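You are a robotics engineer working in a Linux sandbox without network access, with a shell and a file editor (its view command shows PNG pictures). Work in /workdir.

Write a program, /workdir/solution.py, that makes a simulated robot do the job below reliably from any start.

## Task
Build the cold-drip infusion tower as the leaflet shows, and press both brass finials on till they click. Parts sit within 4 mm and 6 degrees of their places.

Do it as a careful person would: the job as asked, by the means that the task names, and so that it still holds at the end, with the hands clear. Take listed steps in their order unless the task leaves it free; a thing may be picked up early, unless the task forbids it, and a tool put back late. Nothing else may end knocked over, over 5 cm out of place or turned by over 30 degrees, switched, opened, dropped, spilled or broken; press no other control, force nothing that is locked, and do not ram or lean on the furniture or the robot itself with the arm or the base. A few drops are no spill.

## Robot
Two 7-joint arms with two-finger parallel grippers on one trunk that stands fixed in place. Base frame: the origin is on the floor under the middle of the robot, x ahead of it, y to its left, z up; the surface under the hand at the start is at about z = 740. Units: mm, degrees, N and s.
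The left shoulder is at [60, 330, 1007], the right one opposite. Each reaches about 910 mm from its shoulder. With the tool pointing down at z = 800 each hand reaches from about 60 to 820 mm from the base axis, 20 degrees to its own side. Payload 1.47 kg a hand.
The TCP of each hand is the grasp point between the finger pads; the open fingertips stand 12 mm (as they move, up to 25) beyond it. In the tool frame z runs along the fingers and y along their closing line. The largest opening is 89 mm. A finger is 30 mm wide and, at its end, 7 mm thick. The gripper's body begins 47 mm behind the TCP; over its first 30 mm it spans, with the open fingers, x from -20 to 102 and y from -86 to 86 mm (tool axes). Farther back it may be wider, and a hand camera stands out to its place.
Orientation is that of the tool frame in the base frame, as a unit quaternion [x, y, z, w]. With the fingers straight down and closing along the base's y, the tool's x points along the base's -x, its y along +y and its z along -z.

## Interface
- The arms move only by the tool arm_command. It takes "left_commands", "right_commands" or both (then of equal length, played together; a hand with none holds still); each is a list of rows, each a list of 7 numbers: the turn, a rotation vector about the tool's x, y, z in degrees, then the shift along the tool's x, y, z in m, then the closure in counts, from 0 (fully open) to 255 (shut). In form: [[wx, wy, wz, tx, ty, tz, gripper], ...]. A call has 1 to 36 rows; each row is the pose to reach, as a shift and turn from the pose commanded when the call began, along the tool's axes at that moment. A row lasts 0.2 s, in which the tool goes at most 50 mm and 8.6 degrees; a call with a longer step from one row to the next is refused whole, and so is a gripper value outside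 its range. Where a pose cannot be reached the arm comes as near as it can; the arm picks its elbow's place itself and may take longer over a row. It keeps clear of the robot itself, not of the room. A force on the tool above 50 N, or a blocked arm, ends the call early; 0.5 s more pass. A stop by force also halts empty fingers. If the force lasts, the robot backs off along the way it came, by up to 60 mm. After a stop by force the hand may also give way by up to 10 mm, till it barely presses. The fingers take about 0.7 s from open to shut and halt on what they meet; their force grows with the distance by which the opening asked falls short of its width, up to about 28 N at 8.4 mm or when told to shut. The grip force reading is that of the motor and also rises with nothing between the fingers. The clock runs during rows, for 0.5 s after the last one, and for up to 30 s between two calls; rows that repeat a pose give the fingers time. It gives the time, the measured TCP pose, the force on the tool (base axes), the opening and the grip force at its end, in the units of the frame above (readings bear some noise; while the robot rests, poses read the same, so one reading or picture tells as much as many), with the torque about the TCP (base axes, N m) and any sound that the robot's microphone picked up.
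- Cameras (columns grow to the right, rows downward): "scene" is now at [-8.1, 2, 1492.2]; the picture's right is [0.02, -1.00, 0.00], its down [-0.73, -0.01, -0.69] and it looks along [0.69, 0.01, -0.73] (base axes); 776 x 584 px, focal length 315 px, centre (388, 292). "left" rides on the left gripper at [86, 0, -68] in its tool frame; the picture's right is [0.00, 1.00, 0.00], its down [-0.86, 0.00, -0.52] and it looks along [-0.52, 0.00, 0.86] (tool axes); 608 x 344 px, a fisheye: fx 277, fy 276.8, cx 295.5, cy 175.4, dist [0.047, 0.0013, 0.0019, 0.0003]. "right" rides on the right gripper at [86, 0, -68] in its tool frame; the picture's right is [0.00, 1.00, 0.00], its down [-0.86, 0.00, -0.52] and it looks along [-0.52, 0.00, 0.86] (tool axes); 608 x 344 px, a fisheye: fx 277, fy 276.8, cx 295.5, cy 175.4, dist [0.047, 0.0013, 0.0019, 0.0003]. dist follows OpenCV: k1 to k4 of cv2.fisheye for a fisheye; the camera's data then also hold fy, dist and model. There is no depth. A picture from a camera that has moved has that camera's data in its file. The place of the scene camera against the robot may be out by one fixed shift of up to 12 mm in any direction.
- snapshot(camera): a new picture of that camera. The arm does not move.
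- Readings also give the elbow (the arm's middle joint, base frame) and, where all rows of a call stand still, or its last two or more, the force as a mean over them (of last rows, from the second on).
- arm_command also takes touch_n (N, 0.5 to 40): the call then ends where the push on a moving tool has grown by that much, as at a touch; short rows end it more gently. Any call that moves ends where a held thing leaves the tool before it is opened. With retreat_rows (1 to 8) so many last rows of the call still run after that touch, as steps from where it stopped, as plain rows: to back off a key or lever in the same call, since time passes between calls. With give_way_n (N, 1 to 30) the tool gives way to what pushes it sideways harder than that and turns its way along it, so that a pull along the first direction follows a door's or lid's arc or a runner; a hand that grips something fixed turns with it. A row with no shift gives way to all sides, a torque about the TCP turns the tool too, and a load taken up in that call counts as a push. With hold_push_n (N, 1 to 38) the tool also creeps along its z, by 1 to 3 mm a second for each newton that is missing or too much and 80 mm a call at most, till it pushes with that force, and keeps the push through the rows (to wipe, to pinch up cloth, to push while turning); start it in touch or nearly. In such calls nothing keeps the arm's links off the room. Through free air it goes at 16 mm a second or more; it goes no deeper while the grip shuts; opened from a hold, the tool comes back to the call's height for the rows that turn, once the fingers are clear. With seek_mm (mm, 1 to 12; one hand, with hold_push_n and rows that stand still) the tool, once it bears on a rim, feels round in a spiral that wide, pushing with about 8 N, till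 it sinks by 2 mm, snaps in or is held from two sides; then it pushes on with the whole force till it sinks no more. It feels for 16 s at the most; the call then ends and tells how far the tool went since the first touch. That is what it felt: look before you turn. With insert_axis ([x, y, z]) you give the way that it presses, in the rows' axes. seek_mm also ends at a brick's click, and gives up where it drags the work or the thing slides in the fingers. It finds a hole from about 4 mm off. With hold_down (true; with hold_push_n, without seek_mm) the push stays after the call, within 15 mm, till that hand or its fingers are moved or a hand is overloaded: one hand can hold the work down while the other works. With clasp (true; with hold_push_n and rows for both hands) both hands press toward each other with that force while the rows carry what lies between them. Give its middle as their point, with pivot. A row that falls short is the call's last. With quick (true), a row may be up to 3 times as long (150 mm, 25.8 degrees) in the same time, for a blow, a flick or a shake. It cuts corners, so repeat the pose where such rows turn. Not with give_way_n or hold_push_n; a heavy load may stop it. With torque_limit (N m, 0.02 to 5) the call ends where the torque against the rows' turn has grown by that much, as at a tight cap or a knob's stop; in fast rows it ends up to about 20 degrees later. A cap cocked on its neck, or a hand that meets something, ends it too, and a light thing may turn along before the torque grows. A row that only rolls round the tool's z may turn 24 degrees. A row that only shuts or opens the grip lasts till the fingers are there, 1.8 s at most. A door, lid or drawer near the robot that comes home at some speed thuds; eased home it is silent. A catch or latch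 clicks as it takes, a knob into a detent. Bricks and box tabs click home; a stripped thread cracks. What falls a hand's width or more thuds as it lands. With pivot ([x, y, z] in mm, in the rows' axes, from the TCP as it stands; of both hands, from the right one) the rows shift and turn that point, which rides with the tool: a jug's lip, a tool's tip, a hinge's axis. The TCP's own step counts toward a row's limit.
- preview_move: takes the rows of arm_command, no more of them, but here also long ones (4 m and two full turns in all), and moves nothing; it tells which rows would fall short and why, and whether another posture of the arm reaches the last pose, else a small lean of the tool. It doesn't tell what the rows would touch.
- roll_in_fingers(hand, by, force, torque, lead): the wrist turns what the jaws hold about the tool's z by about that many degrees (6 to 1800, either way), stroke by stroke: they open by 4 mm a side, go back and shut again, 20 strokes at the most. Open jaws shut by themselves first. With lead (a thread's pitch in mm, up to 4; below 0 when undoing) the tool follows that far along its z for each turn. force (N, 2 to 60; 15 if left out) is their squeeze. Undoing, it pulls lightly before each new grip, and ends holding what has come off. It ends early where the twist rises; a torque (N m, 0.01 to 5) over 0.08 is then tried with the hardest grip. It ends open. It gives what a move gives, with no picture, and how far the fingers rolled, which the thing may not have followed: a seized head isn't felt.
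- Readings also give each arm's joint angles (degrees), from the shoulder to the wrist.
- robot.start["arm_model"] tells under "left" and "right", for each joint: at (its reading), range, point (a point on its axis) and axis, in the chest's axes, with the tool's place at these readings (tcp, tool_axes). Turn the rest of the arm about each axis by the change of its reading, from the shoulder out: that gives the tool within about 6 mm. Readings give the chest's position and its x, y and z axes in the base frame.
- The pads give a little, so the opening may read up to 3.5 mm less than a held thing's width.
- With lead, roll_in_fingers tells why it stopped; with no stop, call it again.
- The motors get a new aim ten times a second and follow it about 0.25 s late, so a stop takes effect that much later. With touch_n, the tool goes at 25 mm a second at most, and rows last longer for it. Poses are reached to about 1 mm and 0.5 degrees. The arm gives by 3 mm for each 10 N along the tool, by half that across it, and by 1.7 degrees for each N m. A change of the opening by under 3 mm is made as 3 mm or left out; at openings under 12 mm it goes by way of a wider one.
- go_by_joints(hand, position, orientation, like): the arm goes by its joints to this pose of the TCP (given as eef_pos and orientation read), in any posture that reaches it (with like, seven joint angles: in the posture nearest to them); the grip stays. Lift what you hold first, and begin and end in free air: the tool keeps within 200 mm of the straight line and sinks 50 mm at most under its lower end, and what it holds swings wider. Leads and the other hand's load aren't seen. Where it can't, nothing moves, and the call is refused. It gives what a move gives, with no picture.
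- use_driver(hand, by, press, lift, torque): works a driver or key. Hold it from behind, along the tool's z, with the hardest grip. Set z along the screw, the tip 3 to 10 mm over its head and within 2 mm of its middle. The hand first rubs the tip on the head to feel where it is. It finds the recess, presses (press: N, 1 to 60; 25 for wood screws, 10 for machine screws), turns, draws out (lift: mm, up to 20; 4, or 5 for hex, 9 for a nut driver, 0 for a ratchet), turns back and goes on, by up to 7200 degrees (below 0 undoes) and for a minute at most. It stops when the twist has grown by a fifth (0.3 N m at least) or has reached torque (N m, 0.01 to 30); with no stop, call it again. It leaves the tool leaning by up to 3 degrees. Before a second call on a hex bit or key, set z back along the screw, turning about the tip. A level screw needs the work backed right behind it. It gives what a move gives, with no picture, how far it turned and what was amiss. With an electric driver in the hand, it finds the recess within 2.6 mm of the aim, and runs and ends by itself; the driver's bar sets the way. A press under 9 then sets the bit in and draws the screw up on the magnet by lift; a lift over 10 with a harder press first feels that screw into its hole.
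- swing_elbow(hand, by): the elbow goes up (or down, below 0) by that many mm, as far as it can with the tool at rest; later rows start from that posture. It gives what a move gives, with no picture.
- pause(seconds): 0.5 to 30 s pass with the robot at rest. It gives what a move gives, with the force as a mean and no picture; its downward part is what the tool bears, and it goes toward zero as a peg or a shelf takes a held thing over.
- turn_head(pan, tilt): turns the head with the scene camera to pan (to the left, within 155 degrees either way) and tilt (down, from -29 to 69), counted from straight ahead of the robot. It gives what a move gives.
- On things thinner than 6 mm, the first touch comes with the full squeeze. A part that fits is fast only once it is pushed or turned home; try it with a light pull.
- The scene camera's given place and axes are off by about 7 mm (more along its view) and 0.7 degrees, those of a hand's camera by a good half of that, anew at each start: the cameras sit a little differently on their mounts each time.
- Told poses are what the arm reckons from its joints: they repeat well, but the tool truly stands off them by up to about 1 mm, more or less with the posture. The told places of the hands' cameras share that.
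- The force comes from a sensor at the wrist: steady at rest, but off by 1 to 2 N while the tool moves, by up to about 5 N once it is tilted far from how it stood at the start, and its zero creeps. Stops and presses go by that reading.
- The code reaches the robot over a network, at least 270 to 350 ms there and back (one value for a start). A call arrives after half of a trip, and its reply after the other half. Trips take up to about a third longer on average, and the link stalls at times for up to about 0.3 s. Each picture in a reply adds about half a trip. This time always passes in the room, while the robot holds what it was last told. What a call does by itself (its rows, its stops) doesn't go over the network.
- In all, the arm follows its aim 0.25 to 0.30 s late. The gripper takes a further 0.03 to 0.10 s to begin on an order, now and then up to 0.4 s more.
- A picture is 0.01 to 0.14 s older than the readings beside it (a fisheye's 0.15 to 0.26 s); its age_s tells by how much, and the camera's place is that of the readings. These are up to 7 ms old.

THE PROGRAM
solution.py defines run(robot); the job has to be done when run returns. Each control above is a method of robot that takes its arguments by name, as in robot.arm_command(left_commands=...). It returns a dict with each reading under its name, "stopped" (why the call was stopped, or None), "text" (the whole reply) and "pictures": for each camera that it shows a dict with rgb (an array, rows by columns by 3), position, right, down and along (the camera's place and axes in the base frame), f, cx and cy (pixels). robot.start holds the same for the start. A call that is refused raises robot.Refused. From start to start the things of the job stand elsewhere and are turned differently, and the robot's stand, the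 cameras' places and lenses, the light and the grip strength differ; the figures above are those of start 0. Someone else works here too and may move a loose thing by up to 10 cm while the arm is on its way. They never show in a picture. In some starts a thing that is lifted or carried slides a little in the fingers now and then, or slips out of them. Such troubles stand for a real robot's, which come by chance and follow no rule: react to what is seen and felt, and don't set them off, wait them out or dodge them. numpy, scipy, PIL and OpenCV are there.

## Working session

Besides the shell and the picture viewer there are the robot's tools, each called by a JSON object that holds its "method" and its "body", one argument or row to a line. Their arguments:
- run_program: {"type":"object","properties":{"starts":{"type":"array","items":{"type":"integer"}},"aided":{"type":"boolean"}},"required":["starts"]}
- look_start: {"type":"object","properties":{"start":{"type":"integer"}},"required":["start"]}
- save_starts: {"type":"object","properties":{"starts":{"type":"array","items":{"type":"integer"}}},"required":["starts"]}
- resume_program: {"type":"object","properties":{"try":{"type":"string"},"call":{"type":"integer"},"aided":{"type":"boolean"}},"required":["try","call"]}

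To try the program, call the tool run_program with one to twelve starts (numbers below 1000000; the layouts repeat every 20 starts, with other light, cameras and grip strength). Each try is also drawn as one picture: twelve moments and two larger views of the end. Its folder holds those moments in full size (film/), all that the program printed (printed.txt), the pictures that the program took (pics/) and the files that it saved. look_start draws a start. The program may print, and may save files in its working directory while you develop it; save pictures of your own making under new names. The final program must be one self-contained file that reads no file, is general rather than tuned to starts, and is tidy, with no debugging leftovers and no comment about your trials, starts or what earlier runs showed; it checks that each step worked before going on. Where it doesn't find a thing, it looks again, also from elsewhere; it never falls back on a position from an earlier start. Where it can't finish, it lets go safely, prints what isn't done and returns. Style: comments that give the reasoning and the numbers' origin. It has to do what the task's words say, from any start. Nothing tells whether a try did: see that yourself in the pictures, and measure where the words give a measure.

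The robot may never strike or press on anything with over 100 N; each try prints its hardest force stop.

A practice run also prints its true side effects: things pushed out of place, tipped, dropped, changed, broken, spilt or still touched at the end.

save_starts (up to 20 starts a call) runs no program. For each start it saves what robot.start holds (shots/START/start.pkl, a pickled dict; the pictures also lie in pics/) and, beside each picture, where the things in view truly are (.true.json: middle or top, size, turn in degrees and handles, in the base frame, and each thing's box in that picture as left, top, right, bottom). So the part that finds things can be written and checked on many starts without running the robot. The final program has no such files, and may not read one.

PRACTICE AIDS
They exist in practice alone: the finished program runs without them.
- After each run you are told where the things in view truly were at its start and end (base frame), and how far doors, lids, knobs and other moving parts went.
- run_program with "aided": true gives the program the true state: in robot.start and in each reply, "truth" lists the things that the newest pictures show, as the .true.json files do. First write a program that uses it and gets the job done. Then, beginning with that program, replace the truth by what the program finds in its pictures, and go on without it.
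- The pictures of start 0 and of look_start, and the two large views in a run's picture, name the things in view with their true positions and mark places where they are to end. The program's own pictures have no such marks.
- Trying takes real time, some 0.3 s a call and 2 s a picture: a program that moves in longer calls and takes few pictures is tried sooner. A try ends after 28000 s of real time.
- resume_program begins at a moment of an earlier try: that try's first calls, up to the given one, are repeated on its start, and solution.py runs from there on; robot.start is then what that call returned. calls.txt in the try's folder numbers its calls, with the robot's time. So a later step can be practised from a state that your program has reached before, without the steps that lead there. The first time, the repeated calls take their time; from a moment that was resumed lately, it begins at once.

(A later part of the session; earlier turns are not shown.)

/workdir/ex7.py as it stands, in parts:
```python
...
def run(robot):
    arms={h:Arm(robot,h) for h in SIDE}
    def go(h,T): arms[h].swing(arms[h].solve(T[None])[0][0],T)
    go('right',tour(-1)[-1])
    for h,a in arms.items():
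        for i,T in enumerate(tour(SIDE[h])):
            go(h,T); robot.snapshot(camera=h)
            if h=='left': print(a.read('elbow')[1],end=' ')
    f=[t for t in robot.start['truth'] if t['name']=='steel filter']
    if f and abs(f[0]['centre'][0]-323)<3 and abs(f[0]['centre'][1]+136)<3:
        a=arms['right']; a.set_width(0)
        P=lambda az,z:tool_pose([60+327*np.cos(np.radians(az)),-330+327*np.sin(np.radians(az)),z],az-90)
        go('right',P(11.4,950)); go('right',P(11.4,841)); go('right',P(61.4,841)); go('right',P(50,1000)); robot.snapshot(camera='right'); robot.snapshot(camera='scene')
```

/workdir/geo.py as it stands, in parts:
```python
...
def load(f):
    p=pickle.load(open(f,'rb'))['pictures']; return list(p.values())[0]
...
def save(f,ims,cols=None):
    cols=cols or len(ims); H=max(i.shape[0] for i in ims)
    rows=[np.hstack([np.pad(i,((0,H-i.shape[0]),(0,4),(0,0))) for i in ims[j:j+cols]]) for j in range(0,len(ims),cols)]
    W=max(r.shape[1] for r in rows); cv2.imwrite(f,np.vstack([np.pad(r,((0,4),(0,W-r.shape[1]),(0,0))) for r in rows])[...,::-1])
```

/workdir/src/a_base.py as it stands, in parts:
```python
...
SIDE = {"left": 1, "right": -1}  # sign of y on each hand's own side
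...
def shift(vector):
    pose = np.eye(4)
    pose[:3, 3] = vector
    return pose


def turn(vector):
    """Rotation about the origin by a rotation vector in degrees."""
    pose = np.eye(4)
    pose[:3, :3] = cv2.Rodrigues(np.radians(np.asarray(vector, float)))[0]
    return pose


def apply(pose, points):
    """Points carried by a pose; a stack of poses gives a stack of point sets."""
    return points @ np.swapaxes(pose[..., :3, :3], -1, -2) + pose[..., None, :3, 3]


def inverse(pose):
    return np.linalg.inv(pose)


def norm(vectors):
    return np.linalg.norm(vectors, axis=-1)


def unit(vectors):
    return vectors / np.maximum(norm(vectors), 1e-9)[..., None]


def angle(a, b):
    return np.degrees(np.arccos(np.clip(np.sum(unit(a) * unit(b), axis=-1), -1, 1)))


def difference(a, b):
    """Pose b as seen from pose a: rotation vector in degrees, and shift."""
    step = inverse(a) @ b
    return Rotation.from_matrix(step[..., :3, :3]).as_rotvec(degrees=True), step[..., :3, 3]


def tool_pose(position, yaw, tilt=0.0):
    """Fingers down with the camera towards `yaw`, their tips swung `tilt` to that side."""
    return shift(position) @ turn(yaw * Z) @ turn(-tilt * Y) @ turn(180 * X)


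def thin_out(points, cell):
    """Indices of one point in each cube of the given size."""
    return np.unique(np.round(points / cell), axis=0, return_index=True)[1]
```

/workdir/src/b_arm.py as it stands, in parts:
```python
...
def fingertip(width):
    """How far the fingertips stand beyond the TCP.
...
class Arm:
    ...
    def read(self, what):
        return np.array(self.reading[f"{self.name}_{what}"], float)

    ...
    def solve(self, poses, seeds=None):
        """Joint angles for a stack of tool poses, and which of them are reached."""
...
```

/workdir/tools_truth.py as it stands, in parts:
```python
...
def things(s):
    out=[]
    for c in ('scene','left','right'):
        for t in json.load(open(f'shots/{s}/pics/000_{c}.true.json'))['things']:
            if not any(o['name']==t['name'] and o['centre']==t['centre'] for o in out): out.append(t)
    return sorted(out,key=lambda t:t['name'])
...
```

View /workdir/v/a.png

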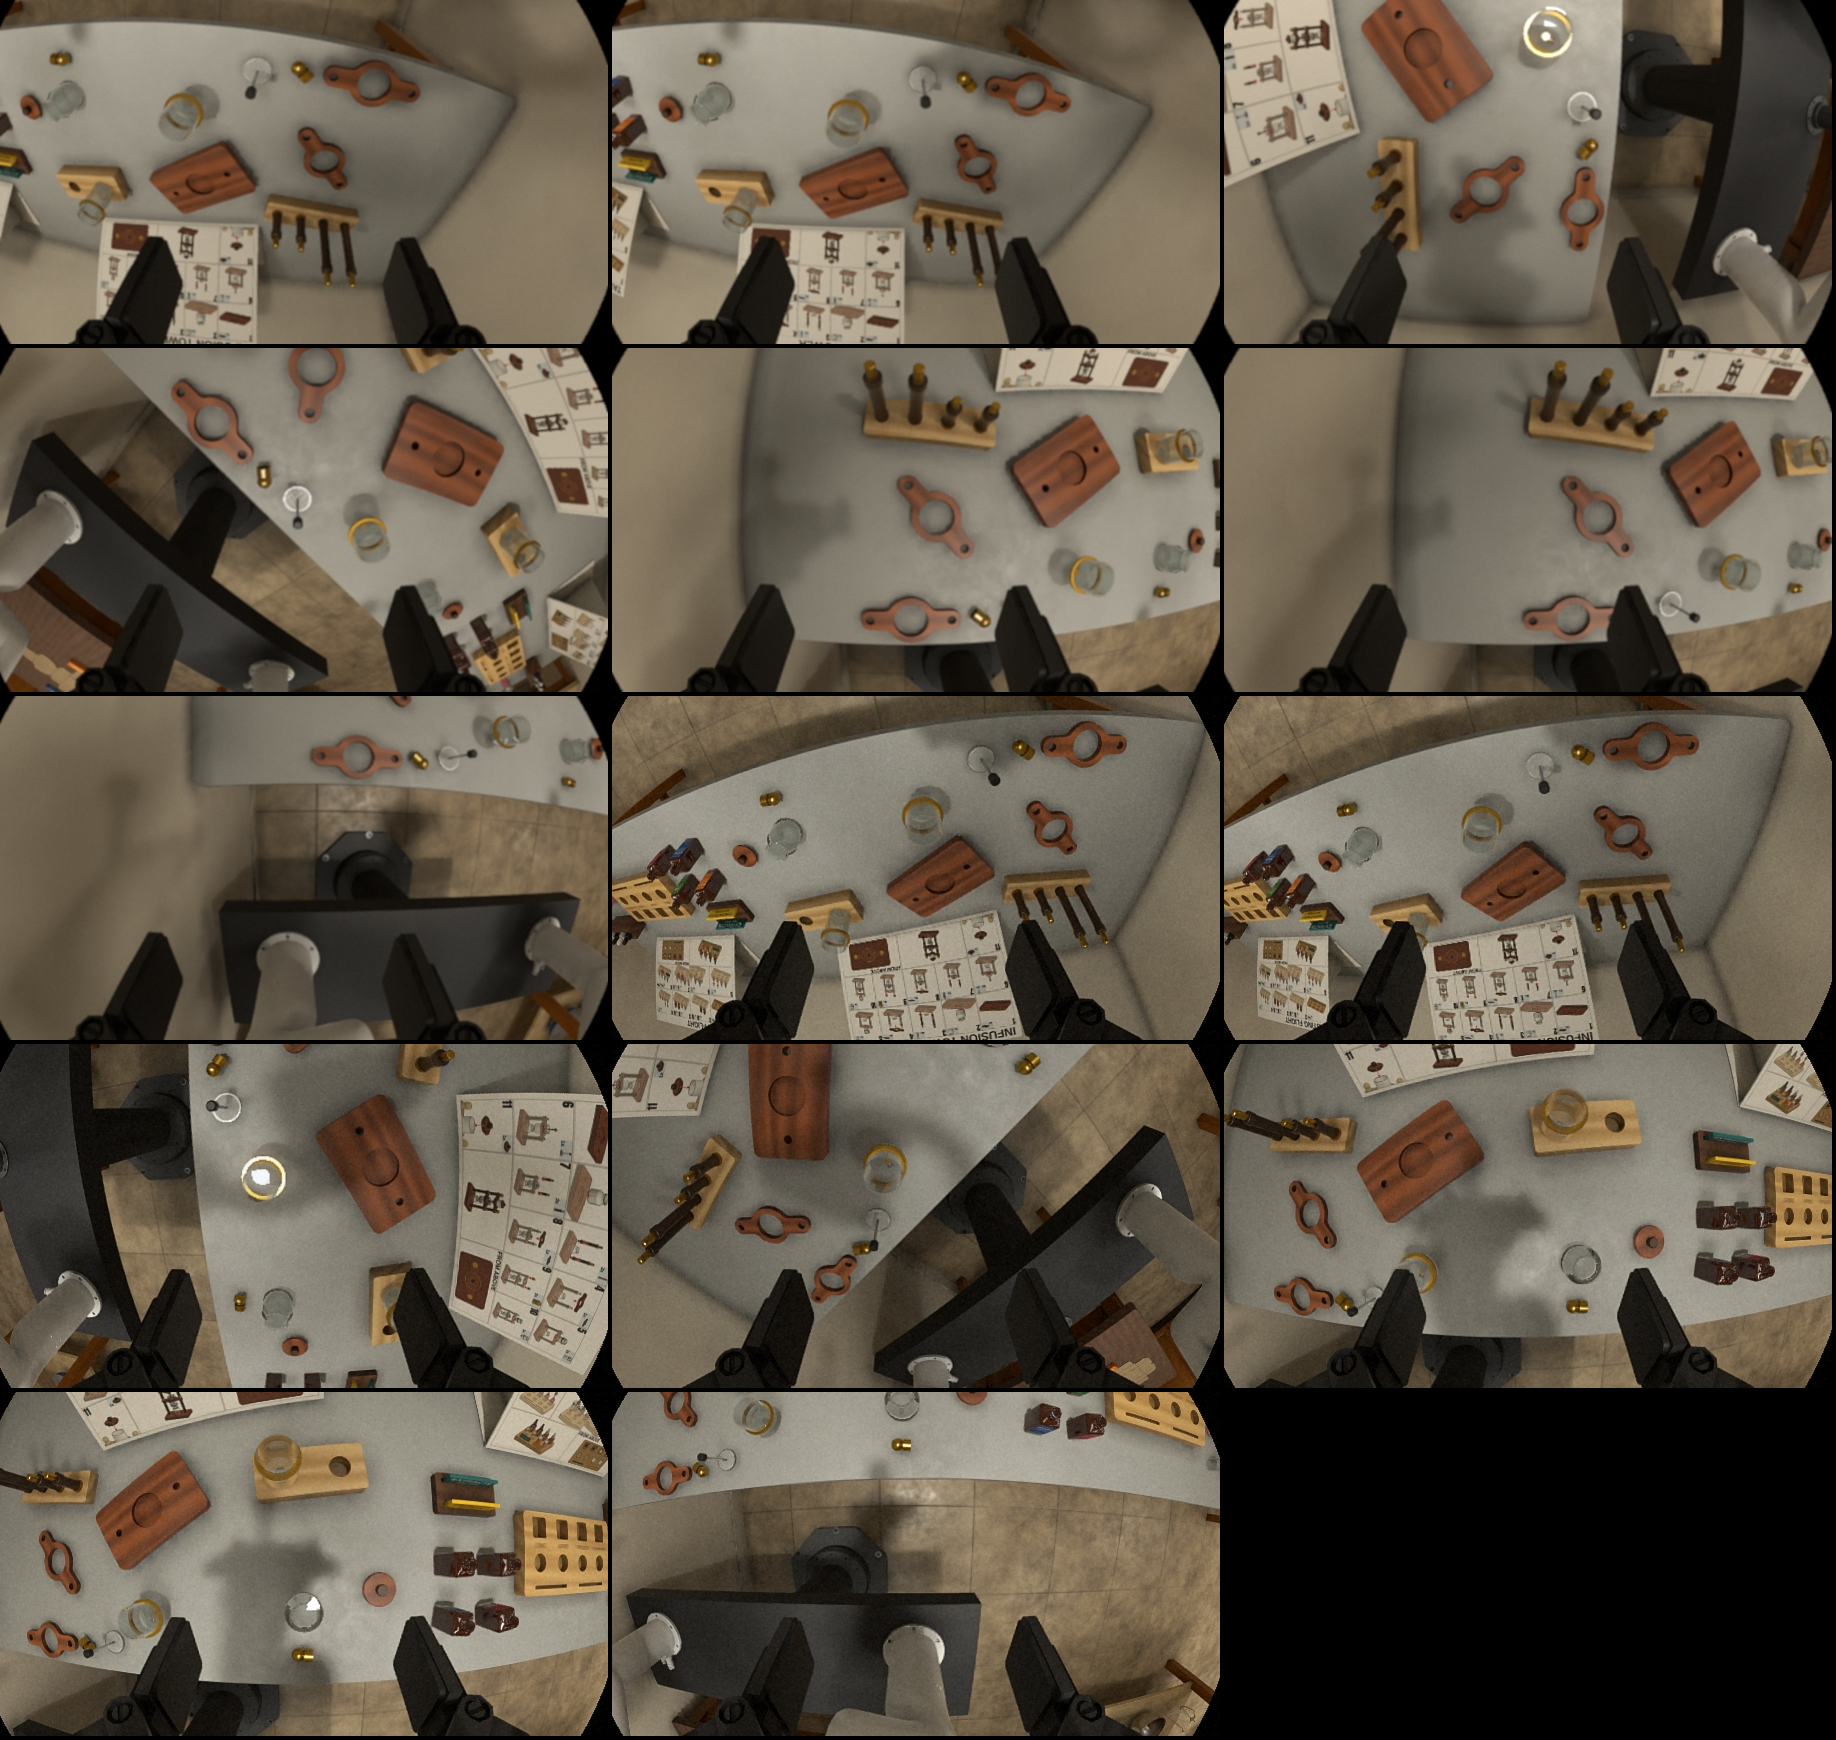

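```bash
cd /workdir
cat > src/c_shapes.py <<'E'

# ------------------------------------------------------------------ the parts' shapes
# Each shape is a few simple pieces round the z axis, with z = 0 at its foot. A piece
# tells what lies inside it, which edges it shows to an eye, and points on its skin.

def ring(radius, z, spacing):
    """Points on a circle round the z axis, and their tangents."""
    a = np.linspace(0, 2 * np.pi, max(8, int(2 * np.pi * radius / spacing)), endpoint=False)
    return (np.column_stack([radius * np.cos(a), radius * np.sin(a), np.full(len(a), z)]),
            np.column_stack([-np.sin(a), np.cos(a), 0 * a]))


class Round:
    """A cylinder, cone or tube from height z0 to z1."""

    def __init__(self, material, z0, z1, r0, r1=None, bore=0.0, rims=(0, 1)):
        self.material, self.bore, self.rims = material, bore, rims
        self.z, self.r = (z0, z1), (r0, r0 if r1 is None else r1)

    def depth(self, points):
        radius, z = np.hypot(points[..., 0], points[..., 1]), points[..., 2]
        depth = np.minimum(np.interp(z, self.z, self.r) - radius, np.minimum(z - self.z[0], self.z[1] - z))
        return np.minimum(depth, radius - self.bore) if self.bore else depth

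    def edges(self, eye, spacing):
        edges = [ring(r, self.z[end], spacing) for end in self.rims for r in (self.r[end], self.bore) if r]
        slope = (self.r[1] - self.r[0]) / (self.z[1] - self.z[0])
        # The two lines along which the sight grazes the side.
        graze = (self.r[0] + slope * (eye[2] - self.z[0])) / max(np.hypot(eye[0], eye[1]), 1e-6)
        if abs(graze) < 1:
            z = np.arange(self.z[0] + spacing / 2, self.z[1], spacing)
            for a in np.arctan2(eye[1], eye[0]) + np.arccos(graze) * np.array([1, -1]):
                out = np.array([np.cos(a), np.sin(a), 0])
                edges.append((np.outer(np.interp(z, self.z, self.r), out) + np.outer(z, Z),
                              np.tile(unit(slope * out + Z), (len(z), 1))))
        return edges

    def skin(self):
        heights = np.linspace(*self.z, int((self.z[1] - self.z[0]) / 4) + 2)
        rings = [(np.interp(z, self.z, self.r), z) for z in heights]
        if self.material != "glass":
            rings += [(r, z) for z, top in zip(self.z, self.r) for r in np.arange(top - 3, self.bore, -4)]
        return np.vstack([ring(r, z, 4)[0] for r, z in rings])


class Ball:
    def __init__(self, material, z, radius):
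        self.material, self.centre, self.radius = material, z * Z, radius

    def depth(self, points):
        return self.radius - norm(points - self.centre)

    def edges(self, eye, spacing):
        sight = eye - self.centre
        ahead = self.radius ** 2 / norm(sight)
        points, tangents = ring(np.sqrt(max(self.radius ** 2 - ahead ** 2, 1)), ahead, spacing)
        facing = upright_along(sight)[:3, :3]
        return [(points @ facing.T + self.centre, tangents @ facing.T)]

    def skin(self):
        return np.vstack([ring(self.radius * np.sin(a), self.radius * np.cos(a), 4)[0]
                          for a in np.linspace(0.2, np.pi - 0.2, 9)]) + self.centre


class Plate:
    """A flat piece; `inside` gives how far points (x, y) lie within its outline."""

    def __init__(self, material, thickness, inside):
        self.material, self.thickness, self.inside = material, thickness, inside
        grid = np.mgrid[-110.25:110:0.5, -70.25:70:0.5].reshape(2, -1).T
        near = grid[abs(inside(grid)) < 0.25]
        inward = np.column_stack([inside(near + d) - inside(near - d) for d in np.eye(2) / 100])
        self.outline = np.pad(near - unit(inward) * inside(near)[:, None], ((0, 0), (0, 1)))
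        self.tangents = np.cross(Z, np.pad(unit(inward), ((0, 0), (0, 1))))

    def depth(self, points):
        return np.minimum(self.inside(points[..., :2]), np.minimum(points[..., 2], self.thickness - points[..., 2]))

    def edges(self, eye, spacing):
        some = thin_out(self.outline, spacing)
        return [(self.outline[some] + z * Z, self.tangents[some]) for z in (0, self.thickness)]

    def skin(self):
        face = np.mgrid[-110:110:4.0, -70:70:4.0, 0:1].reshape(3, -1).T
        face = face[self.inside(face[:, :2]) > 0]
        rim = self.outline[thin_out(self.outline, 4)]
        return np.vstack([face, face + self.thickness * Z] + [rim + z * Z for z in np.linspace(0, self.thickness, 4)])


POST_PITCH = 64.0  # from the tower's middle to each post


def slab(xy, length, width, corner):
    beyond = abs(xy) - [length / 2 - corner, width / 2 - corner]
    return corner - norm(np.maximum(beyond, 0)) - np.minimum(beyond.max(-1), 0)


def holes(xy, middle, post):
    return np.minimum(norm(xy) - middle, norm(abs(xy) - [POST_PITCH, 0]) - post)


class Shape:
    def __init__(self, name, *pieces):
        self.name, self.pieces = name, pieces
        skins = [piece.skin() for piece in pieces]
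        self.skin = np.vstack(skins)
        self.materials = np.concatenate([[p.material] * len(s) for p, s in zip(pieces, skins)])
        self.height = self.skin[:, 2].max()
        self.centre = self.height / 2 * Z
        self.size = norm(self.skin - self.centre).max()
        self.flat = isinstance(pieces[0], Plate)

    def hides(self, points):
        """Which points lie inside an opaque piece."""
        inside = np.zeros(points.shape[:-1], bool)
        near = norm(points - self.centre) < self.size
        for piece in self.pieces:
            if piece.material != "glass":
                inside[near] |= piece.depth(points[near]) > 0.15
        return inside


# The sizes were measured on the parts.
BASE = Shape("base", Plate("red", 26, lambda xy: np.minimum(slab(xy, 190, 120, 10), holes(xy, 29, 6.3))))
SHELF = Shape("ring shelf", Plate("red", 12, lambda xy: np.minimum(
    np.maximum(slab(xy, 159, 31, 15.5), 38 - norm(xy)), holes(xy, 27, 6.5))))
LONG_POST = Shape("long post", Round("brass", 0, 16, 6), Round("dark", 16, 29, 11), Round("dark", 29, 125, 9, rims=()),
                  Round("dark", 125, 138, 11), Round("brass", 138, 165, 6))
SHORT_POST = Shape("short post", Round("brass", 0, 19, 11), Round("dark", 19, 56, 9, rims=()),
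                   Round("dark", 56, 69, 11), Round("brass", 69, 95, 6))
FINIAL = Shape("finial", Round("brass", 0, 14, 10.5), Ball("brass", 22, 11))
FLASK = Shape("catch flask", Round("glass", 0, 36, 28, rims=(0,)), Round("glass", 36, 55, 28, 17.5, rims=()),
              Round("glass", 62, 66, 21, rims=(1,)))
CHAMBER = Shape("infusion chamber", Round("glass", 14, 96, 26, rims=(1,)), Round("brass", 70, 76, 30.5, bore=26))
RESERVOIR = Shape("drip reservoir", Round("brass", 0, 22, 5), Round("glass", 24, 89, 25.5, rims=(1,)),
                  Round("brass", 46, 52, 30.5, bore=25.5))
FILTER = Shape("steel filter", Round("steel", 0, 4, 22), Round("steel", 4, 72, 2, rims=()), Round("black", 72, 86, 7))
LID = Shape("wooden lid", Round("red", 0, 6, 22), Round("red", 6, 12, 27.5), Round("dark", 12, 27, 9.5))


class Thing:
    """A part and where it is believed to be; the pose is None while it is lost."""

    def __init__(self, shape, pose=None):
        self.shape, self.pose = shape, pose

    @property
    def centre(self):
        return apply(self.pose, self.shape.centre)[0]

    @property
    def skin(self):
        return apply(self.pose, self.shape.skin)

    @property
    def lean(self):
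        return angle(self.pose[:3, 2], Z)

E
cat >> src/a_base.py <<'E'

def upright_along(axis):
    """The least rotation that takes the z axis to the given direction."""
    return turn(unit(np.cross(Z, axis) + 1e-8 * X) * angle(Z, axis))

E
cat > src/d_view.py <<'E'

# ------------------------------------------------------------------ pictures

class Camera:
    """What is learnt about one hand camera: how it truly sits, and its colour cast."""

    def __init__(self):
        self.correction = np.eye(4)
        self.cast = np.zeros(2)


class View:
    """One picture of a hand camera, with the hand's pose and opening at the time."""

    def __init__(self, picture, camera, tool, width):
        self.picture, self.camera, self.tool = picture, camera, tool
        self.told = shift(picture["position"])
        self.told[:3, :3] = Rotation.from_matrix(
            np.column_stack([picture["right"], picture["down"], picture["along"]])).as_matrix()
        self.rgb = cv2.GaussianBlur(picture["rgb"].astype(np.float32), (0, 0), 0.7)
        # Blind are the black corners outside the lens's circle, and the hand's own fingers.
        rows, columns = np.indices(self.rgb.shape[:2])
        self.clear = (np.hypot(columns - picture["cx"], rows - picture["cy"]) < 1.14 * picture["f"]).astype(np.uint8)
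        tip, half = fingertip(width), width / 2
        for side in (1, -1):
            for box in ([(-15, 15), (0, 7.5), (0, 44)], [(-15, 15), (0, 14), (7, 44)],
                        [(-15, 15), (2, 25), (36, 75)], [(-15, 15), (10, 43), (50, 85)]):
                corners = np.array([(x, side * (half + y), tip - z) for x, y, z in itertools.product(*box)])
                outline = cv2.convexHull(self.project(apply(tool, corners)).round().astype(np.int32))
                cv2.fillConvexPoly(self.clear, outline, 0)
        self.clear = cv2.erode(self.clear, np.ones((7, 7)), borderValue=0)

    @property
    def pose(self):
        return self.told @ self.camera.correction

    @property
    def eye(self):
        return self.pose[:3, 3]

    def project(self, points):
        """Pixel of each point, by OpenCV's fisheye model."""
        pose, lens = self.pose, self.picture
        x, y, z = np.moveaxis((points - pose[:3, 3]) @ pose[:3, :3], -1, 0)
        out = np.hypot(x, y) + 1e-9
        off = np.minimum(np.arctan2(out, z), 1.5)
        scale = off * np.polyval([*lens["dist"][::-1], 1], off * off) / out
        return np.stack([lens["cx"] + lens["f"] * x * scale, lens["cy"] + lens["fy"] * y * scale], -1)

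    @staticmethod
    def sample(image, pixels):
        """An image's values at pixels given as an array (rows, columns, 2); 0 outside."""
        return cv2.remap(image, pixels.astype(np.float32), None, cv2.INTER_LINEAR)

    def sees(self, points, things):
        """Which points are in the picture and hidden by none of these things."""
        seen = self.sample(self.clear, self.project(points)[None])[0] > 0
        for thing in things:
            start = apply(inverse(thing.pose), points)
            way = unit(apply(inverse(thing.pose), self.eye) - start)
            # Only the stretch of each line of sight that passes the thing is tried.
            along = np.sum((thing.shape.centre - start) * way, axis=1)
            size = thing.shape.size
            near = seen & (along > -size) & (norm(start + along[:, None] * way - thing.shape.centre) < size)
            steps = np.maximum(along[near, None] - size, 1) + np.arange(0, 2 * size, 2.5)
            seen[near] = ~thing.shape.hides(start[near, None] + steps[..., None] * way[near, None]).any(1)
        return seen

    def model_edges(self, thing, others):
        """The thing's edges that this picture should show, in the thing's own frame."""
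        eye = apply(inverse(thing.pose), self.eye)[0]
        spacing = 3 * norm(eye - thing.shape.centre) / self.picture["f"]  # three pixels
        edges = [edge for piece in thing.shape.pieces for edge in piece.edges(eye, spacing)]
        points, tangents = map(np.vstack, zip(*edges))
        seen = self.sees(apply(thing.pose, points), [thing, *others])
        return points[seen], tangents[seen]

    def find_edges(self, points, tangents, reach):
        """Looks across each model edge for the picture's edge, within about `reach` pixels.

        Returns the normals, the offsets along them, and weights from 0 to 1.
        """
        pixels = self.project(points)
        along = unit(self.project(points + tangents) - pixels)
        normals = along[:, ::-1] * [1, -1]
        steps = np.arange(-np.ceil(2.5 * reach + 1.5), 2.5 * reach + 2.5, 0.5)
        across = pixels[:, None] + steps[:, None] * normals[:, None]
        before, on, after = (self.sample(self.rgb, across + k * along[:, None]) for k in (-1, 0, 1))
        colour = (before + on + after) / 3
        # Contrast counts against the brightness there, so that shade makes no difference.
        level = colour.mean((1, 2))[:, None] + 25
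        change = norm(colour[:, 2:] - colour[:, :-2]) / level
        lengthwise = norm(after - before)[:, 2:-2] / 2 / level
        left, middle, right = change[:, :-2], change[:, 1:-1], change[:, 2:]
        offsets = steps[2:-2] + 0.25 * (right - left) / np.maximum(2 * middle - left - right, 1e-6)
        strength = np.clip((middle - 1.5 * lengthwise - 0.02) / 0.08, 0, 1) * (middle >= left) * (middle > right)
        weights = strength * np.exp(-0.5 * (offsets / reach) ** 2)
        best = np.arange(len(points)), weights.argmax(1)
        return normals, offsets[best] * (weights[best] > 0), weights[best]

    def rates(self, points, normals, frame):
        """Pixels that edges move along their normals as the points turn and shift in a frame."""
        pixels = self.project(points)
        push = np.column_stack([np.sum((self.project(points + axis / 10) - pixels) * normals, 1) * 10
                                for axis in frame[:3, :3].T])
        return np.hstack([np.cross(apply(inverse(frame), points), push) * np.pi / 180, push])


def twist(values):
    """The pose for three turns (degrees) and three shifts."""
    return shift(values[3:]) @ turn(values[:3])


def fit(thing, views, spread, others=(), frame=None, reach=5.0, calibrate=False):
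    """Moves a thing till its edges lie on those in the pictures; returns the share that do.

    `spread` is how far it may be off to begin with: three turns and three shifts in
    `frame`, by default level axes at its centre. With `calibrate` the views' camera is
    corrected as well; the task puts its error at some 4 mm and 0.4 degrees.
    """
    frame = shift(thing.centre) if frame is None else frame
    local = inverse(frame) @ thing.pose
    camera = views[0].camera
    firmness = 1 / np.maximum([*spread, *([0.4] * 3 + [4] * 3 if calibrate else [])], 1e-3) ** 2
    values = np.zeros(len(firmness))
    if calibrate:
        values[6:] = np.concatenate(difference(np.eye(4), camera.correction))
    schedule = [*np.geomspace(reach, 1, 7), 1, 1]
    for count, width in enumerate(schedule):
        if count % 3 == 0:
            edges = [view.model_edges(thing, others) for view in views]
        normal, pull, found = np.diag(firmness), -firmness * values, []
        for view, (points, tangents) in zip(views, edges):
            if not len(points):
                continue
            points = apply(thing.pose, points)
            normals, offsets, weights = view.find_edges(points, tangents @ thing.pose[:3, :3].T, width)
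            rates = view.rates(points, normals, shift(frame[:3, :3] @ values[3:6]) @ frame)
            if calibrate:
                rates = np.hstack([rates, -view.rates(points, normals, view.pose)])
            normal += rates.T * weights @ rates
            pull += rates.T * weights @ offsets
            found.append(weights)
        if not found:
            return 0.0
        values += np.linalg.solve(normal, pull)
        thing.pose = frame @ twist(values[:6]) @ local
        if calibrate:
            camera.correction = twist(values[6:])
    return np.concatenate(found).mean()

E
cat > dev.py <<'E'
import pickle,sys,time,glob,json,os
exec(''.join(open(f).read() for f in sorted(glob.glob('src/[a-y]_*.py'))))
from geo import save,plane
np.set_printoptions(precision=2,suppress=True,linewidth=200)
NAMES={'tower base':BASE,'ring shelf':SHELF,'long post':LONG_POST,'short post':SHORT_POST,'brass finial':FINIAL,'catch flask':FLASK,'infusion chamber':CHAMBER,'drip reservoir':RESERVOIR,'steel filter':FILTER,'wooden lid':LID}
def tthing(t):
    sh=NAMES[t['name']]; R=turn(t['yaw']*Z)
    if t['tilt']>30: R=upright_along(np.array([np.sin(np.radians(t['tilt']))*np.cos(np.radians(t['yaw']-90)),np.sin(np.radians(t['tilt']))*np.sin(np.radians(t['yaw']-90)),np.cos(np.radians(t['tilt']))]))
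    T=shift(t['centre'])@R@shift(-sh.centre)
    if t['tilt']<3: T[2,3]=t['foot_top_z'][0]
    return Thing(sh,T)
def truth(s):
    from tools_truth import things
    return [tthing(t) for t in things(s%20) if t['name'] in NAMES]
def loadrun(d,cams=None):
    st,calls=pickle.load(open(d+'/log.pkl','rb')); cams=cams or {h:Camera() for h in SIDE}; last=dict(st); V=[]
    for i,(n,kw,o) in enumerate(calls):
        if isinstance(o,str): continue
        if n!='snapshot': last=o; continue
        h=kw['camera']
        if h=='scene': continue
        p=dict(o['pictures'][h]); p['rgb']=cv2.imread(f'{d}/pics/{i+1:03d}_{h}.png')[...,::-1].copy()
        T=shift(last[h+'_eef_pos']); T[:3,:3]=Rotation.from_quat(last[h+'_orientation']).as_matrix()
        v=View(p,cams[h],T,last[h+'_width']); v.hand=h; v.n=i+1; v.truth=o.get('truth'); V.append(v)
    return V,cams
def oldview(f,cam,width=89):
    h,p=list(pickle.load(open(f,'rb'))['pictures'].items())[0]
    C=shift(p['position']); C[:3,:3]=np.column_stack([p['right'],p['down'],p['along']])
    M=shift([86.5,0,-68]); M[:3,:3]=np.column_stack([[0,1,0],[-.8558,0,-.5173],[-.5173,0,.8558]])
    v=View(p,cam,C@inverse(M),width); v.hand=h; return v
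def draw(v,things,k=1,crop=None,others=(),gamma=.75):
    im=(255*(v.picture['rgb']/255.)**gamma).astype('u1'); x0=y0=0
    if crop:
        c=v.project(things[0].centre[None])[0]; r=crop if crop>1 else int(things[0].shape.size*290/norm(things[0].centre-v.eye))+6
        x0,y0=int(c[0])-r,int(c[1])-r; im=cv2.warpAffine(im,np.array([[1.,0,-x0],[0,1,-y0]]),(2*r,2*r))
        if k>20: k=k/(2*r)
    im=cv2.resize(im,None,fx=k,fy=k,interpolation=cv2.INTER_CUBIC)
    if not crop:
        for c in cv2.findContours(v.clear,cv2.RETR_LIST,cv2.CHAIN_APPROX_SIMPLE)[0]: cv2.polylines(im,[(c*k).astype('i4')],True,(0,0,255))
    for t in things:
        p,tn=v.model_edges(t,[o for o in [*things,*others] if o is not t])
        if not len(p): continue
        P=apply(t.pose,p); w=v.find_edges(P,tn@t.pose[:3,:3].T,1)[2]
        for u,ww in zip((v.project(P)-[x0,y0]+.5)*k-.5,w): cv2.circle(im,tuple(int(round(a)) for a in u),1 if k>2.5 else 0,(0,255,0) if ww>.4 else (255,0,255),-1)
    return im
E
cat > t2.py <<'E'
exec(open('dev.py').read())
for s in (21,35,36,37):
    V,cams=loadrun(f'runs/013_start{s}'); V=V[:14]; TT=truth(s)
    for h in SIDE:
        b=[t for t in TT if t.shape is BASE][0]; m=Thing(BASE,b.pose.copy()); vs=[v for v in V if v.hand==h]; t=time.time()
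        q=fit(m,vs,[0,0,5,10,10,0],reach=6,calibrate=True)
        print(s,h,round(q,2),'base err',np.concatenate(difference(b.pose,m.pose))[2:5],'cam',np.concatenate(difference(np.eye(4),cams[h].correction)),round(time.time()-t,1))
        e=[]
        for v in vs:
            m2=Thing(BASE,m.pose.copy()); fit(m2,[v],[0,0,5,10,10,10],reach=2); e.append((m2.pose-m.pose)[:3,3])
        print('     ',np.array(e).round(1).tolist())
        print('     cam in tool',np.array([(inverse(v.tool)@v.told)[:3,3] for v in vs]).std(0))
save('v/a.png',[draw(v,TT,1.5) for v in V[7:13]],2)
E
python3 t2.py
```

```text
[ WARN:0@0.596] global loadsave.cpp:275 findDecoder imread_('runs/013_start21/pics/003_left.png'): can't open/read file: check file path/integrity
Traceback (most recent call last):
  File "/workdir/t2.py", line 3, in <module>
    V,cams=loadrun(f'runs/013_start{s}'); V=V[:14]; TT=truth(s)
           ~~~~~~~^^^^^^^^^^^^^^^^^^^^^^
  File "<string>", line 22, in loadrun
TypeError: 'NoneType' object is not subscriptable
```

View /workdir/v/a.png

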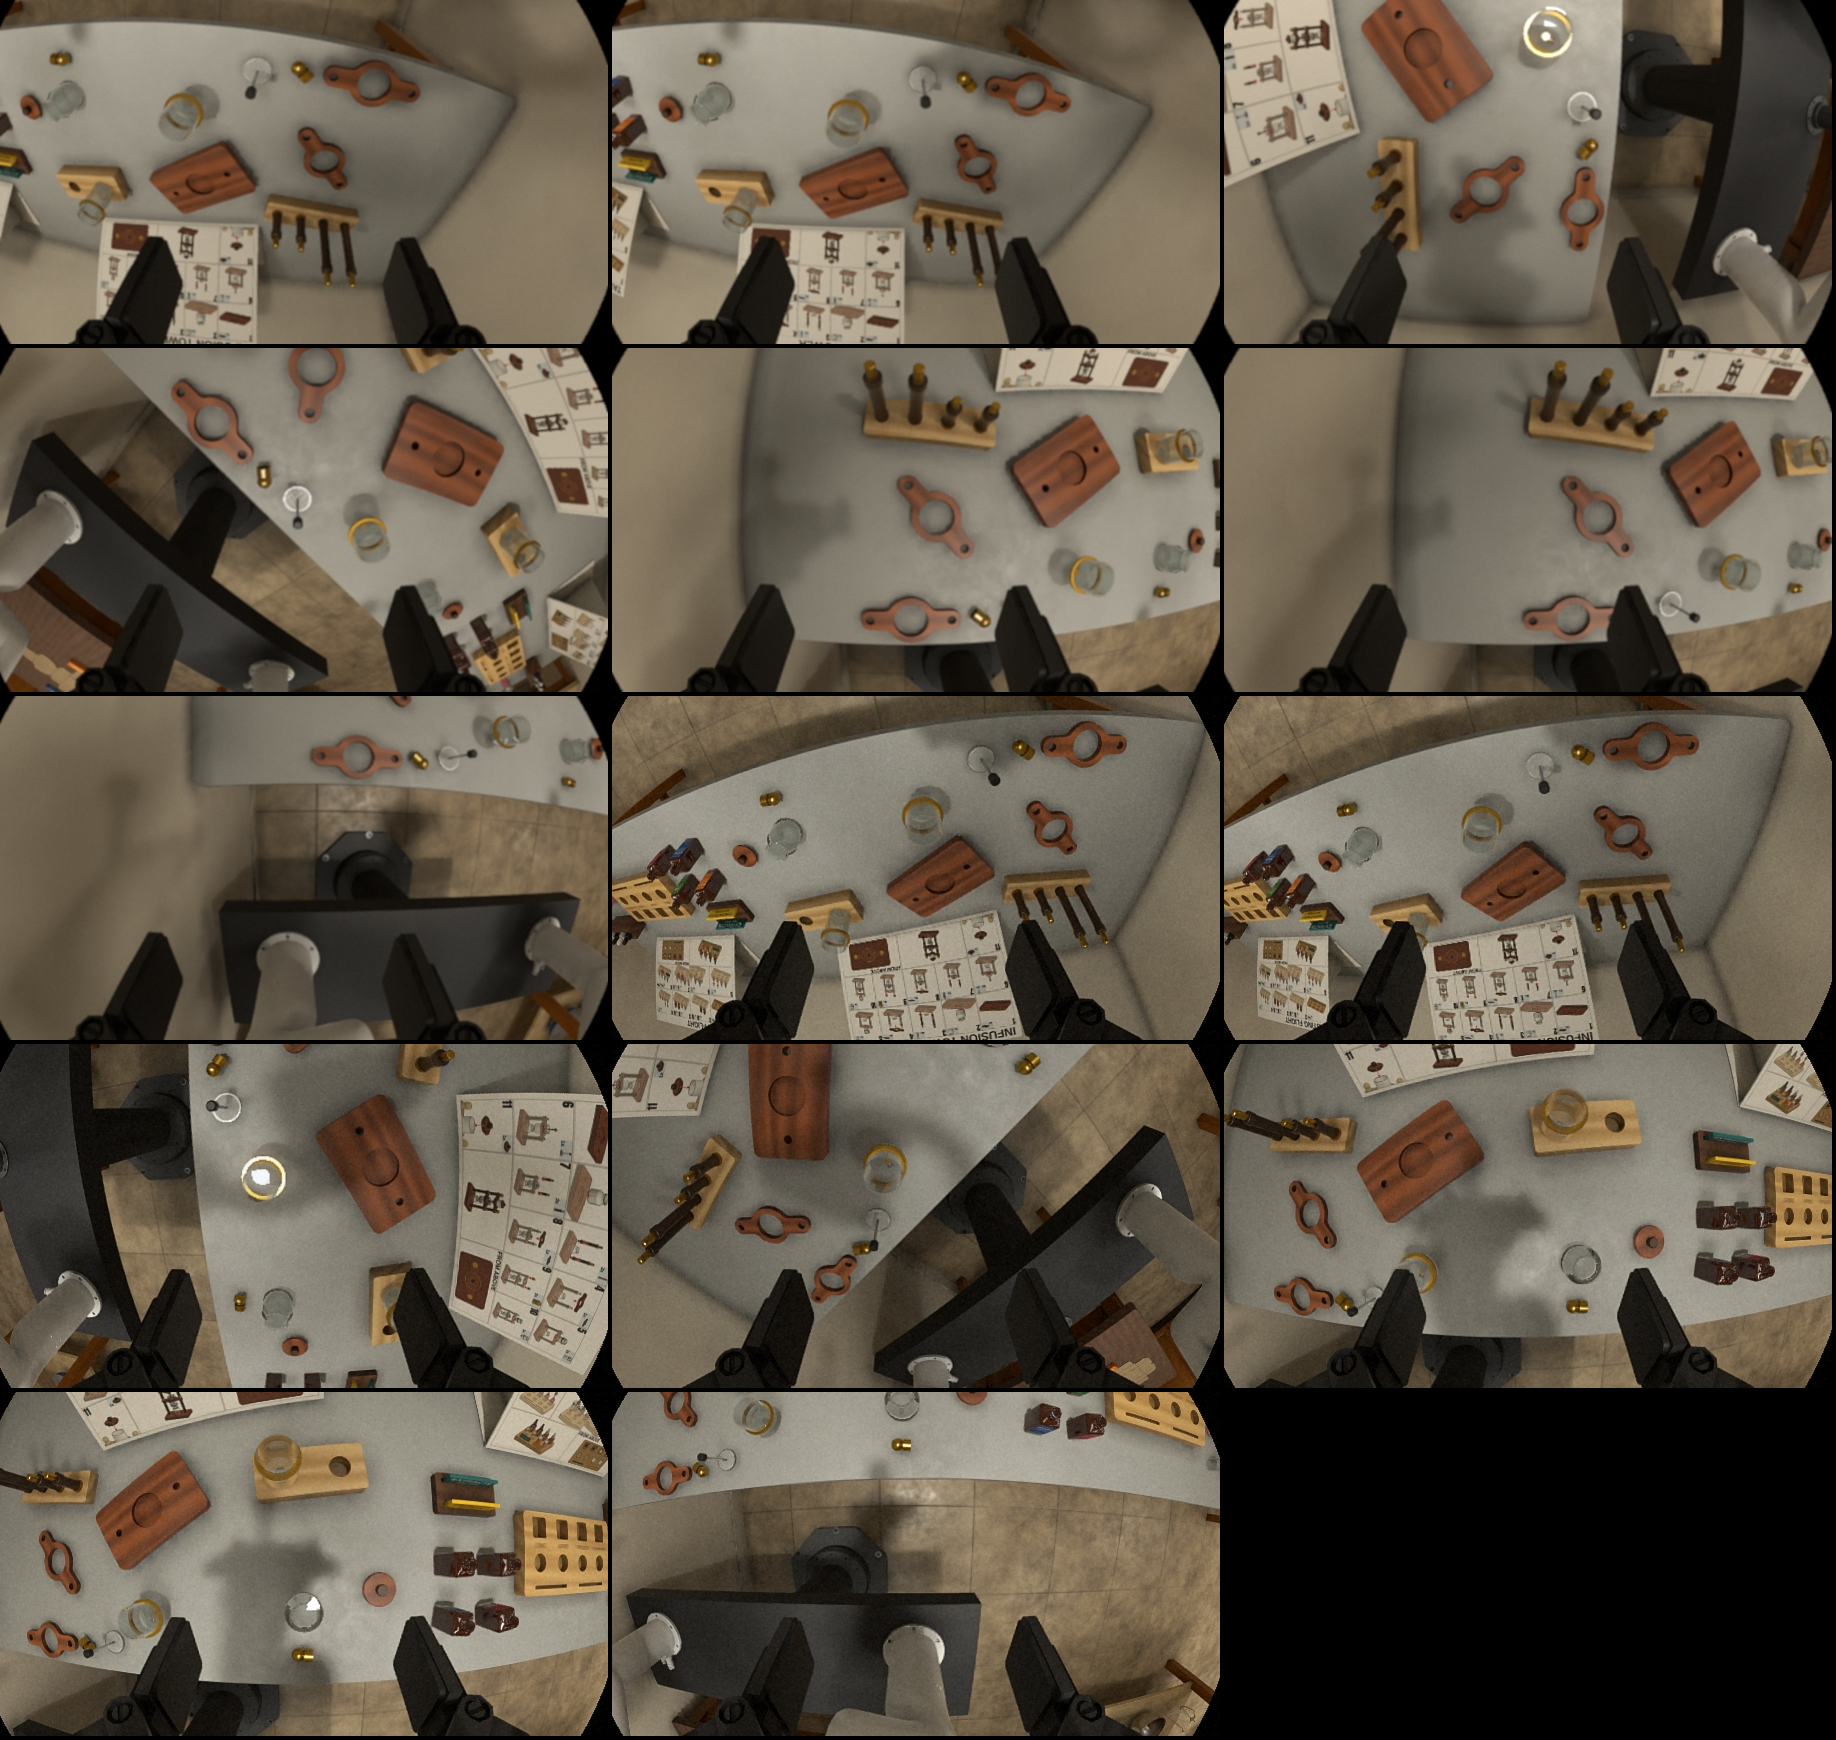

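```bash
cd /workdir && python3 - <<'E'
s=open('dev.py').read()
s=s.replace("last=dict(st); V=[]","last=dict(st); V=[]; files=iter(sorted(f for f in glob.glob(d+'/pics/*.png') if '/000_' not in f))")
s=s.replace("h=kw['camera']\n","h=kw['camera']; f=next(files)\n").replace("f'{d}/pics/{i+1:03d}_{h}.png'","f")
open('dev.py','w').write(s)
E
python3 t2.py
```

```text
21 left 0.65 base err [-0.08  0.58  1.03] cam [-0.02  0.66  0.09  3.08  0.7   1.3 ] 0.1
      [[0.8, -0.4, -1.3], [1.3, -0.0, -1.3], [-0.2, -0.2, 1.0], [0.4, -1.3, -3.9], [-0.4, -1.6, -2.5], [-0.6, -2.3, -2.8], [1.6, -2.1, -3.1]]
     cam in tool [0.39 0.24 0.13]
21 right 0.66 base err [-0.07  0.32  1.03] cam [-0.2   0.2   0.19 -3.23 -0.97 -1.1 ] 0.1
      [[1.7, 0.2, -1.9], [0.9, 0.1, -1.0], [0.2, 0.2, 0.8], [0.0, 0.8, -3.1], [-0.6, 2.0, -3.1], [-0.5, 2.9, -3.6], [2.1, 4.1, -5.1]]
     cam in tool [0.58 0.55 0.13]
35 left 0.61 base err [-0.32 -0.19 -0.19] cam [-0.23  0.21  0.01  3.66  2.38  3.61] 0.1
      [[1.8, -0.8, -2.6], [1.1, 0.1, -1.3], [0.3, 0.3, 2.9], [0.2, -2.1, -3.4], [-0.7, -2.9, -3.5], [-0.6, -4.8, -4.9], [1.6, -2.9, -5.0]]
     cam in tool [0.22 0.25 0.14]
35 right 0.62 base err [-0.25  0.24 -0.3 ] cam [-0.39 -0.07 -0.36 -1.42 -0.7  -4.41] 0.1
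      [[1.1, -0.0, -2.0], [1.8, 0.1, -2.1], [0.3, -0.9, -2.0], [0.2, 0.4, -2.5], [-0.4, 1.1, -1.6], [-0.3, 3.2, -4.4], [1.2, 2.2, -3.9]]
     cam in tool [0.25 0.36 0.37]
36 left 0.65 base err [-0.78  0.38  1.03] cam [-0.   -0.18  0.05  1.38  2.13 -1.5 ] 0.1
      [[0.3, -0.1, -1.1], [2.2, -0.7, -4.7], [-1.4, -0.3, -2.8], [-0.1, 0.2, 0.1], [2.2, 3.6, 1.3], [-2.6, -5.0, -4.7], [0.4, 0.1, 0.4]]
     cam in tool [0.49 0.39 0.17]
36 right 0.63 base err [-0.09  1.53  0.39] cam [-0.13  0.21 -0.32 -0.3   1.   -3.85] 0.1
      [[0.7, 0.2, -1.6], [0.7, -0.6, -1.5], [-0.8, -0.0, -1.3], [-1.4, 0.6, -2.7], [-3.7, 2.4, -4.5], [0.3, -0.7, -0.5], [0.2, 2.0, -3.1]]
     cam in tool [0.26 0.95 0.3 ]
37 left 0.57 base err [-0.01  1.88  1.12] cam [ 0.38  0.16  0.04  6.36 -2.19  3.51] 0.1
      [[2.3, -0.4, -2.2], [4.5, -0.8, -3.7], [0.5, -0.1, -1.3], [0.9, -0.7, -2.5], [0.4, -2.4, -2.5], [0.0, -2.9, -3.2], [0.0, 0.0, 0.0]]
     cam in tool [0.33 0.37 0.14]
37 right 0.65 base err [-0.22  0.8  -0.7 ] cam [ 0.28  0.16  0.25 -0.89  1.61 -3.91] 0.1
      [[2.7, -0.2, -3.0], [2.7, -0.5, -2.0], [0.2, 0.2, 0.2], [0.2, 0.0, -0.9], [0.0, 0.6, -1.2], [0.5, 2.3, -3.1], [0.0, 0.0, 0.0]]
     cam in tool [0.31 0.65 0.14]
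```

```bash
cd /workdir && cat > t3.py <<'E'
exec(open('dev.py').read())
cams={h:Camera() for h in SIDE}; TT=truth(10); b=[t for t in TT if t.shape is BASE][0]; ims=[]
for h in SIDE:
    vs=[oldview(f'runs/010_start10/cal_{h}{i}.pkl',cams[h]) for i in range(5)]; m=Thing(BASE,b.pose.copy())
    q=fit(m,vs,[0,0,5,10,10,0],reach=6,calibrate=True)
    print(h,round(q,2),'base err',np.concatenate(difference(b.pose,m.pose))[2:5],'cam',np.concatenate(difference(np.eye(4),cams[h].correction)))
    G={}
    for v in vs:
        p,tn=v.model_edges(m,[]); P=apply(m.pose,p); n,o,w=v.find_edges(P,tn@m.pose[:3,:3].T,1.5)
        out=np.cross(Z,tn)@m.pose[:3,:3].T; k=np.sum((v.project(P+out)-v.project(P))*n,1)
        facing=np.sum(out*(v.eye-P),1)>0
        for pp,oo,ww,kk,ff in zip(p,o,w,k,facing):
            g=('recess' if norm(pp[:2])<35 else 'hole' if norm(abs(pp[:2])-[64,0])<9 else 'corner' if abs(pp[0])>86 and abs(pp[1])>51 else 'end' if abs(pp[0])>90 else 'side',int(pp[2]),bool(ff))
            G.setdefault(g,[]).append((oo*np.sign(kk),oo/kk,ww))
    for g in sorted(G):
        a=np.array(G[g]); ok=a[:,2]>.3
        if ok.any(): print('  ',g,len(a),'w',a[:,2].mean().round(2),'px,mm',np.median(a[ok,:2],0))
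    ims.append(draw(vs[0],[m],800,1))
save('v/a.png',ims)
E
python3 t3.py
```

```text
left 0.65 base err [-0.11 -0.85  0.39] cam [-0.06  0.25 -0.    1.91  3.16 -5.74]
   ('corner', 0, False) 3 w 0.84 px,mm [0.29 0.3 ]
   ('corner', 0, True) 17 w 0.4 px,mm [-1.51 -1.39]
   ('corner', 26, False) 100 w 0.89 px,mm [-0.5  -0.64]
   ('corner', 26, True) 17 w 0.67 px,mm [-0.67 -0.66]
   ('end', 0, True) 4 w 0.63 px,mm [-1.57 -1.61]
   ('end', 26, False) 11 w 0.93 px,mm [-0.2  -0.23]
   ('end', 26, True) 4 w 0.63 px,mm [0.5  0.47]
   ('hole', 0, True) 32 w 0.31 px,mm [-1.42 -1.58]
   ('hole', 26, False) 72 w 0.81 px,mm [0.19 0.2 ]
   ('hole', 26, True) 80 w 0.96 px,mm [0.03 0.04]
   ('recess', 0, True) 216 w 0.4 px,mm [-0.78 -0.77]
   ('recess', 26, False) 113 w 0.66 px,mm [-0.77 -0.79]
   ('recess', 26, True) 231 w 0.94 px,mm [-0.11 -0.11]
   ('side', 0, True) 4 w 0.49 px,mm [-1.19 -1.36]
   ('side', 26, False) 12 w 0.92 px,mm [-0.24 -0.23]
   ('side', 26, True) 4 w 0.92 px,mm [-0.18 -0.19]
right 0.66 base err [0.13 0.54 0.07] cam [ 0.18 -0.22 -0.09 -1.75  1.3   4.51]
   ('corner', 0, False) 3 w 0.51 px,mm [-1.01 -0.91]
   ('corner', 0, True) 15 w 0.21 px,mm [-1.75 -1.88]
   ('corner', 26, False) 94 w 0.86 px,mm [-0.51 -0.63]
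   ('corner', 26, True) 15 w 0.58 px,mm [-1.08 -0.86]
   ('end', 0, True) 6 w 0.42 px,mm [-1.22 -1.38]
   ('end', 26, False) 9 w 0.96 px,mm [-0.02 -0.03]
   ('end', 26, True) 6 w 0.62 px,mm [-1.02 -0.8 ]
   ('hole', 0, True) 32 w 0.22 px,mm [-1.75 -1.89]
   ('hole', 26, False) 72 w 0.84 px,mm [0.08 0.08]
   ('hole', 26, True) 76 w 0.95 px,mm [-0.37 -0.4 ]
   ('recess', 0, True) 230 w 0.39 px,mm [-0.87 -0.83]
   ('recess', 26, False) 113 w 0.7 px,mm [-0.41 -0.39]
   ('recess', 26, True) 247 w 0.98 px,mm [-0.25 -0.27]
   ('side', 0, False) 5 w 0.59 px,mm [-0.2  -0.23]
   ('side', 0, True) 2 w 0.29 px,mm [-1.59 -2.12]
   ('side', 26, False) 22 w 0.93 px,mm [-0.19 -0.22]
   ('side', 26, True) 2 w 0.66 px,mm [-1.03 -1.19]
```

```bash
cd /workdir && sed -i 's/grid = np.mgrid\[-110.25:110:0.5, -70.25:70:0.5\]/grid = np.mgrid[-110.1:110:0.5, -70.1:70:0.5]/; s/slab(xy, 190, 120, 10)/slab(xy, 190, 120, 12)/' src/c_shapes.py && python3 t3.py | grep -v "0, False"
```

```text
left 0.72 base err [-0.35 -0.71  0.46] cam [-0.05  0.35  0.25  1.44  2.84 -5.45]
   ('corner', 0, True) 14 w 0.57 px,mm [-0.61 -0.56]
   ('corner', 26, False) 83 w 0.95 px,mm [-0.09 -0.11]
   ('corner', 26, True) 14 w 0.89 px,mm [-0.25 -0.27]
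   ('end', 0, True) 95 w 0.62 px,mm [-0.85 -0.78]
   ('end', 26, False) 237 w 0.93 px,mm [-0.02 -0.03]
   ('end', 26, True) 95 w 0.81 px,mm [-0.45 -0.4 ]
   ('hole', 0, True) 37 w 0.27 px,mm [-1.44 -1.64]
   ('hole', 26, False) 73 w 0.82 px,mm [0.14 0.16]
   ('hole', 26, True) 82 w 0.95 px,mm [0.17 0.18]
   ('recess', 0, True) 224 w 0.4 px,mm [-0.72 -0.73]
   ('recess', 26, False) 117 w 0.64 px,mm [-0.74 -0.83]
   ('recess', 26, True) 239 w 0.94 px,mm [-0.08 -0.08]
   ('side', 0, True) 103 w 0.37 px,mm [-1.27 -1.49]
   ('side', 26, False) 445 w 0.91 px,mm [-0. -0.]
   ('side', 26, True) 103 w 0.89 px,mm [0.02 0.02]
right 0.75 base err [-0.01  0.3   0.15] cam [ 0.34 -0.34 -0.   -1.28  1.87  4.7 ]
   ('corner', 0, True) 14 w 0.33 px,mm [-1.45 -1.36]
   ('corner', 26, False) 91 w 0.93 px,mm [-0.08 -0.09]
   ('corner', 26, True) 14 w 0.81 px,mm [-0.42 -0.33]
   ('end', 0, True) 99 w 0.63 px,mm [-1.   -0.94]
   ('end', 26, False) 238 w 0.95 px,mm [0.01 0.01]
   ('end', 26, True) 99 w 0.83 px,mm [-0.57 -0.47]
   ('hole', 0, True) 28 w 0.27 px,mm [-1.67 -1.68]
   ('hole', 26, False) 72 w 0.85 px,mm [0.04 0.04]
   ('hole', 26, True) 75 w 0.95 px,mm [-0.35 -0.35]
   ('recess', 0, True) 233 w 0.38 px,mm [-0.82 -0.8 ]
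   ('recess', 26, False) 117 w 0.69 px,mm [-0.47 -0.45]
   ('recess', 26, True) 249 w 0.97 px,mm [-0.2  -0.19]
   ('side', 0, True) 48 w 0.42 px,mm [-1.7  -2.13]
   ('side', 26, False) 522 w 0.91 px,mm [0.08 0.08]
   ('side', 26, True) 48 w 0.96 px,mm [-0.41 -0.46]
```

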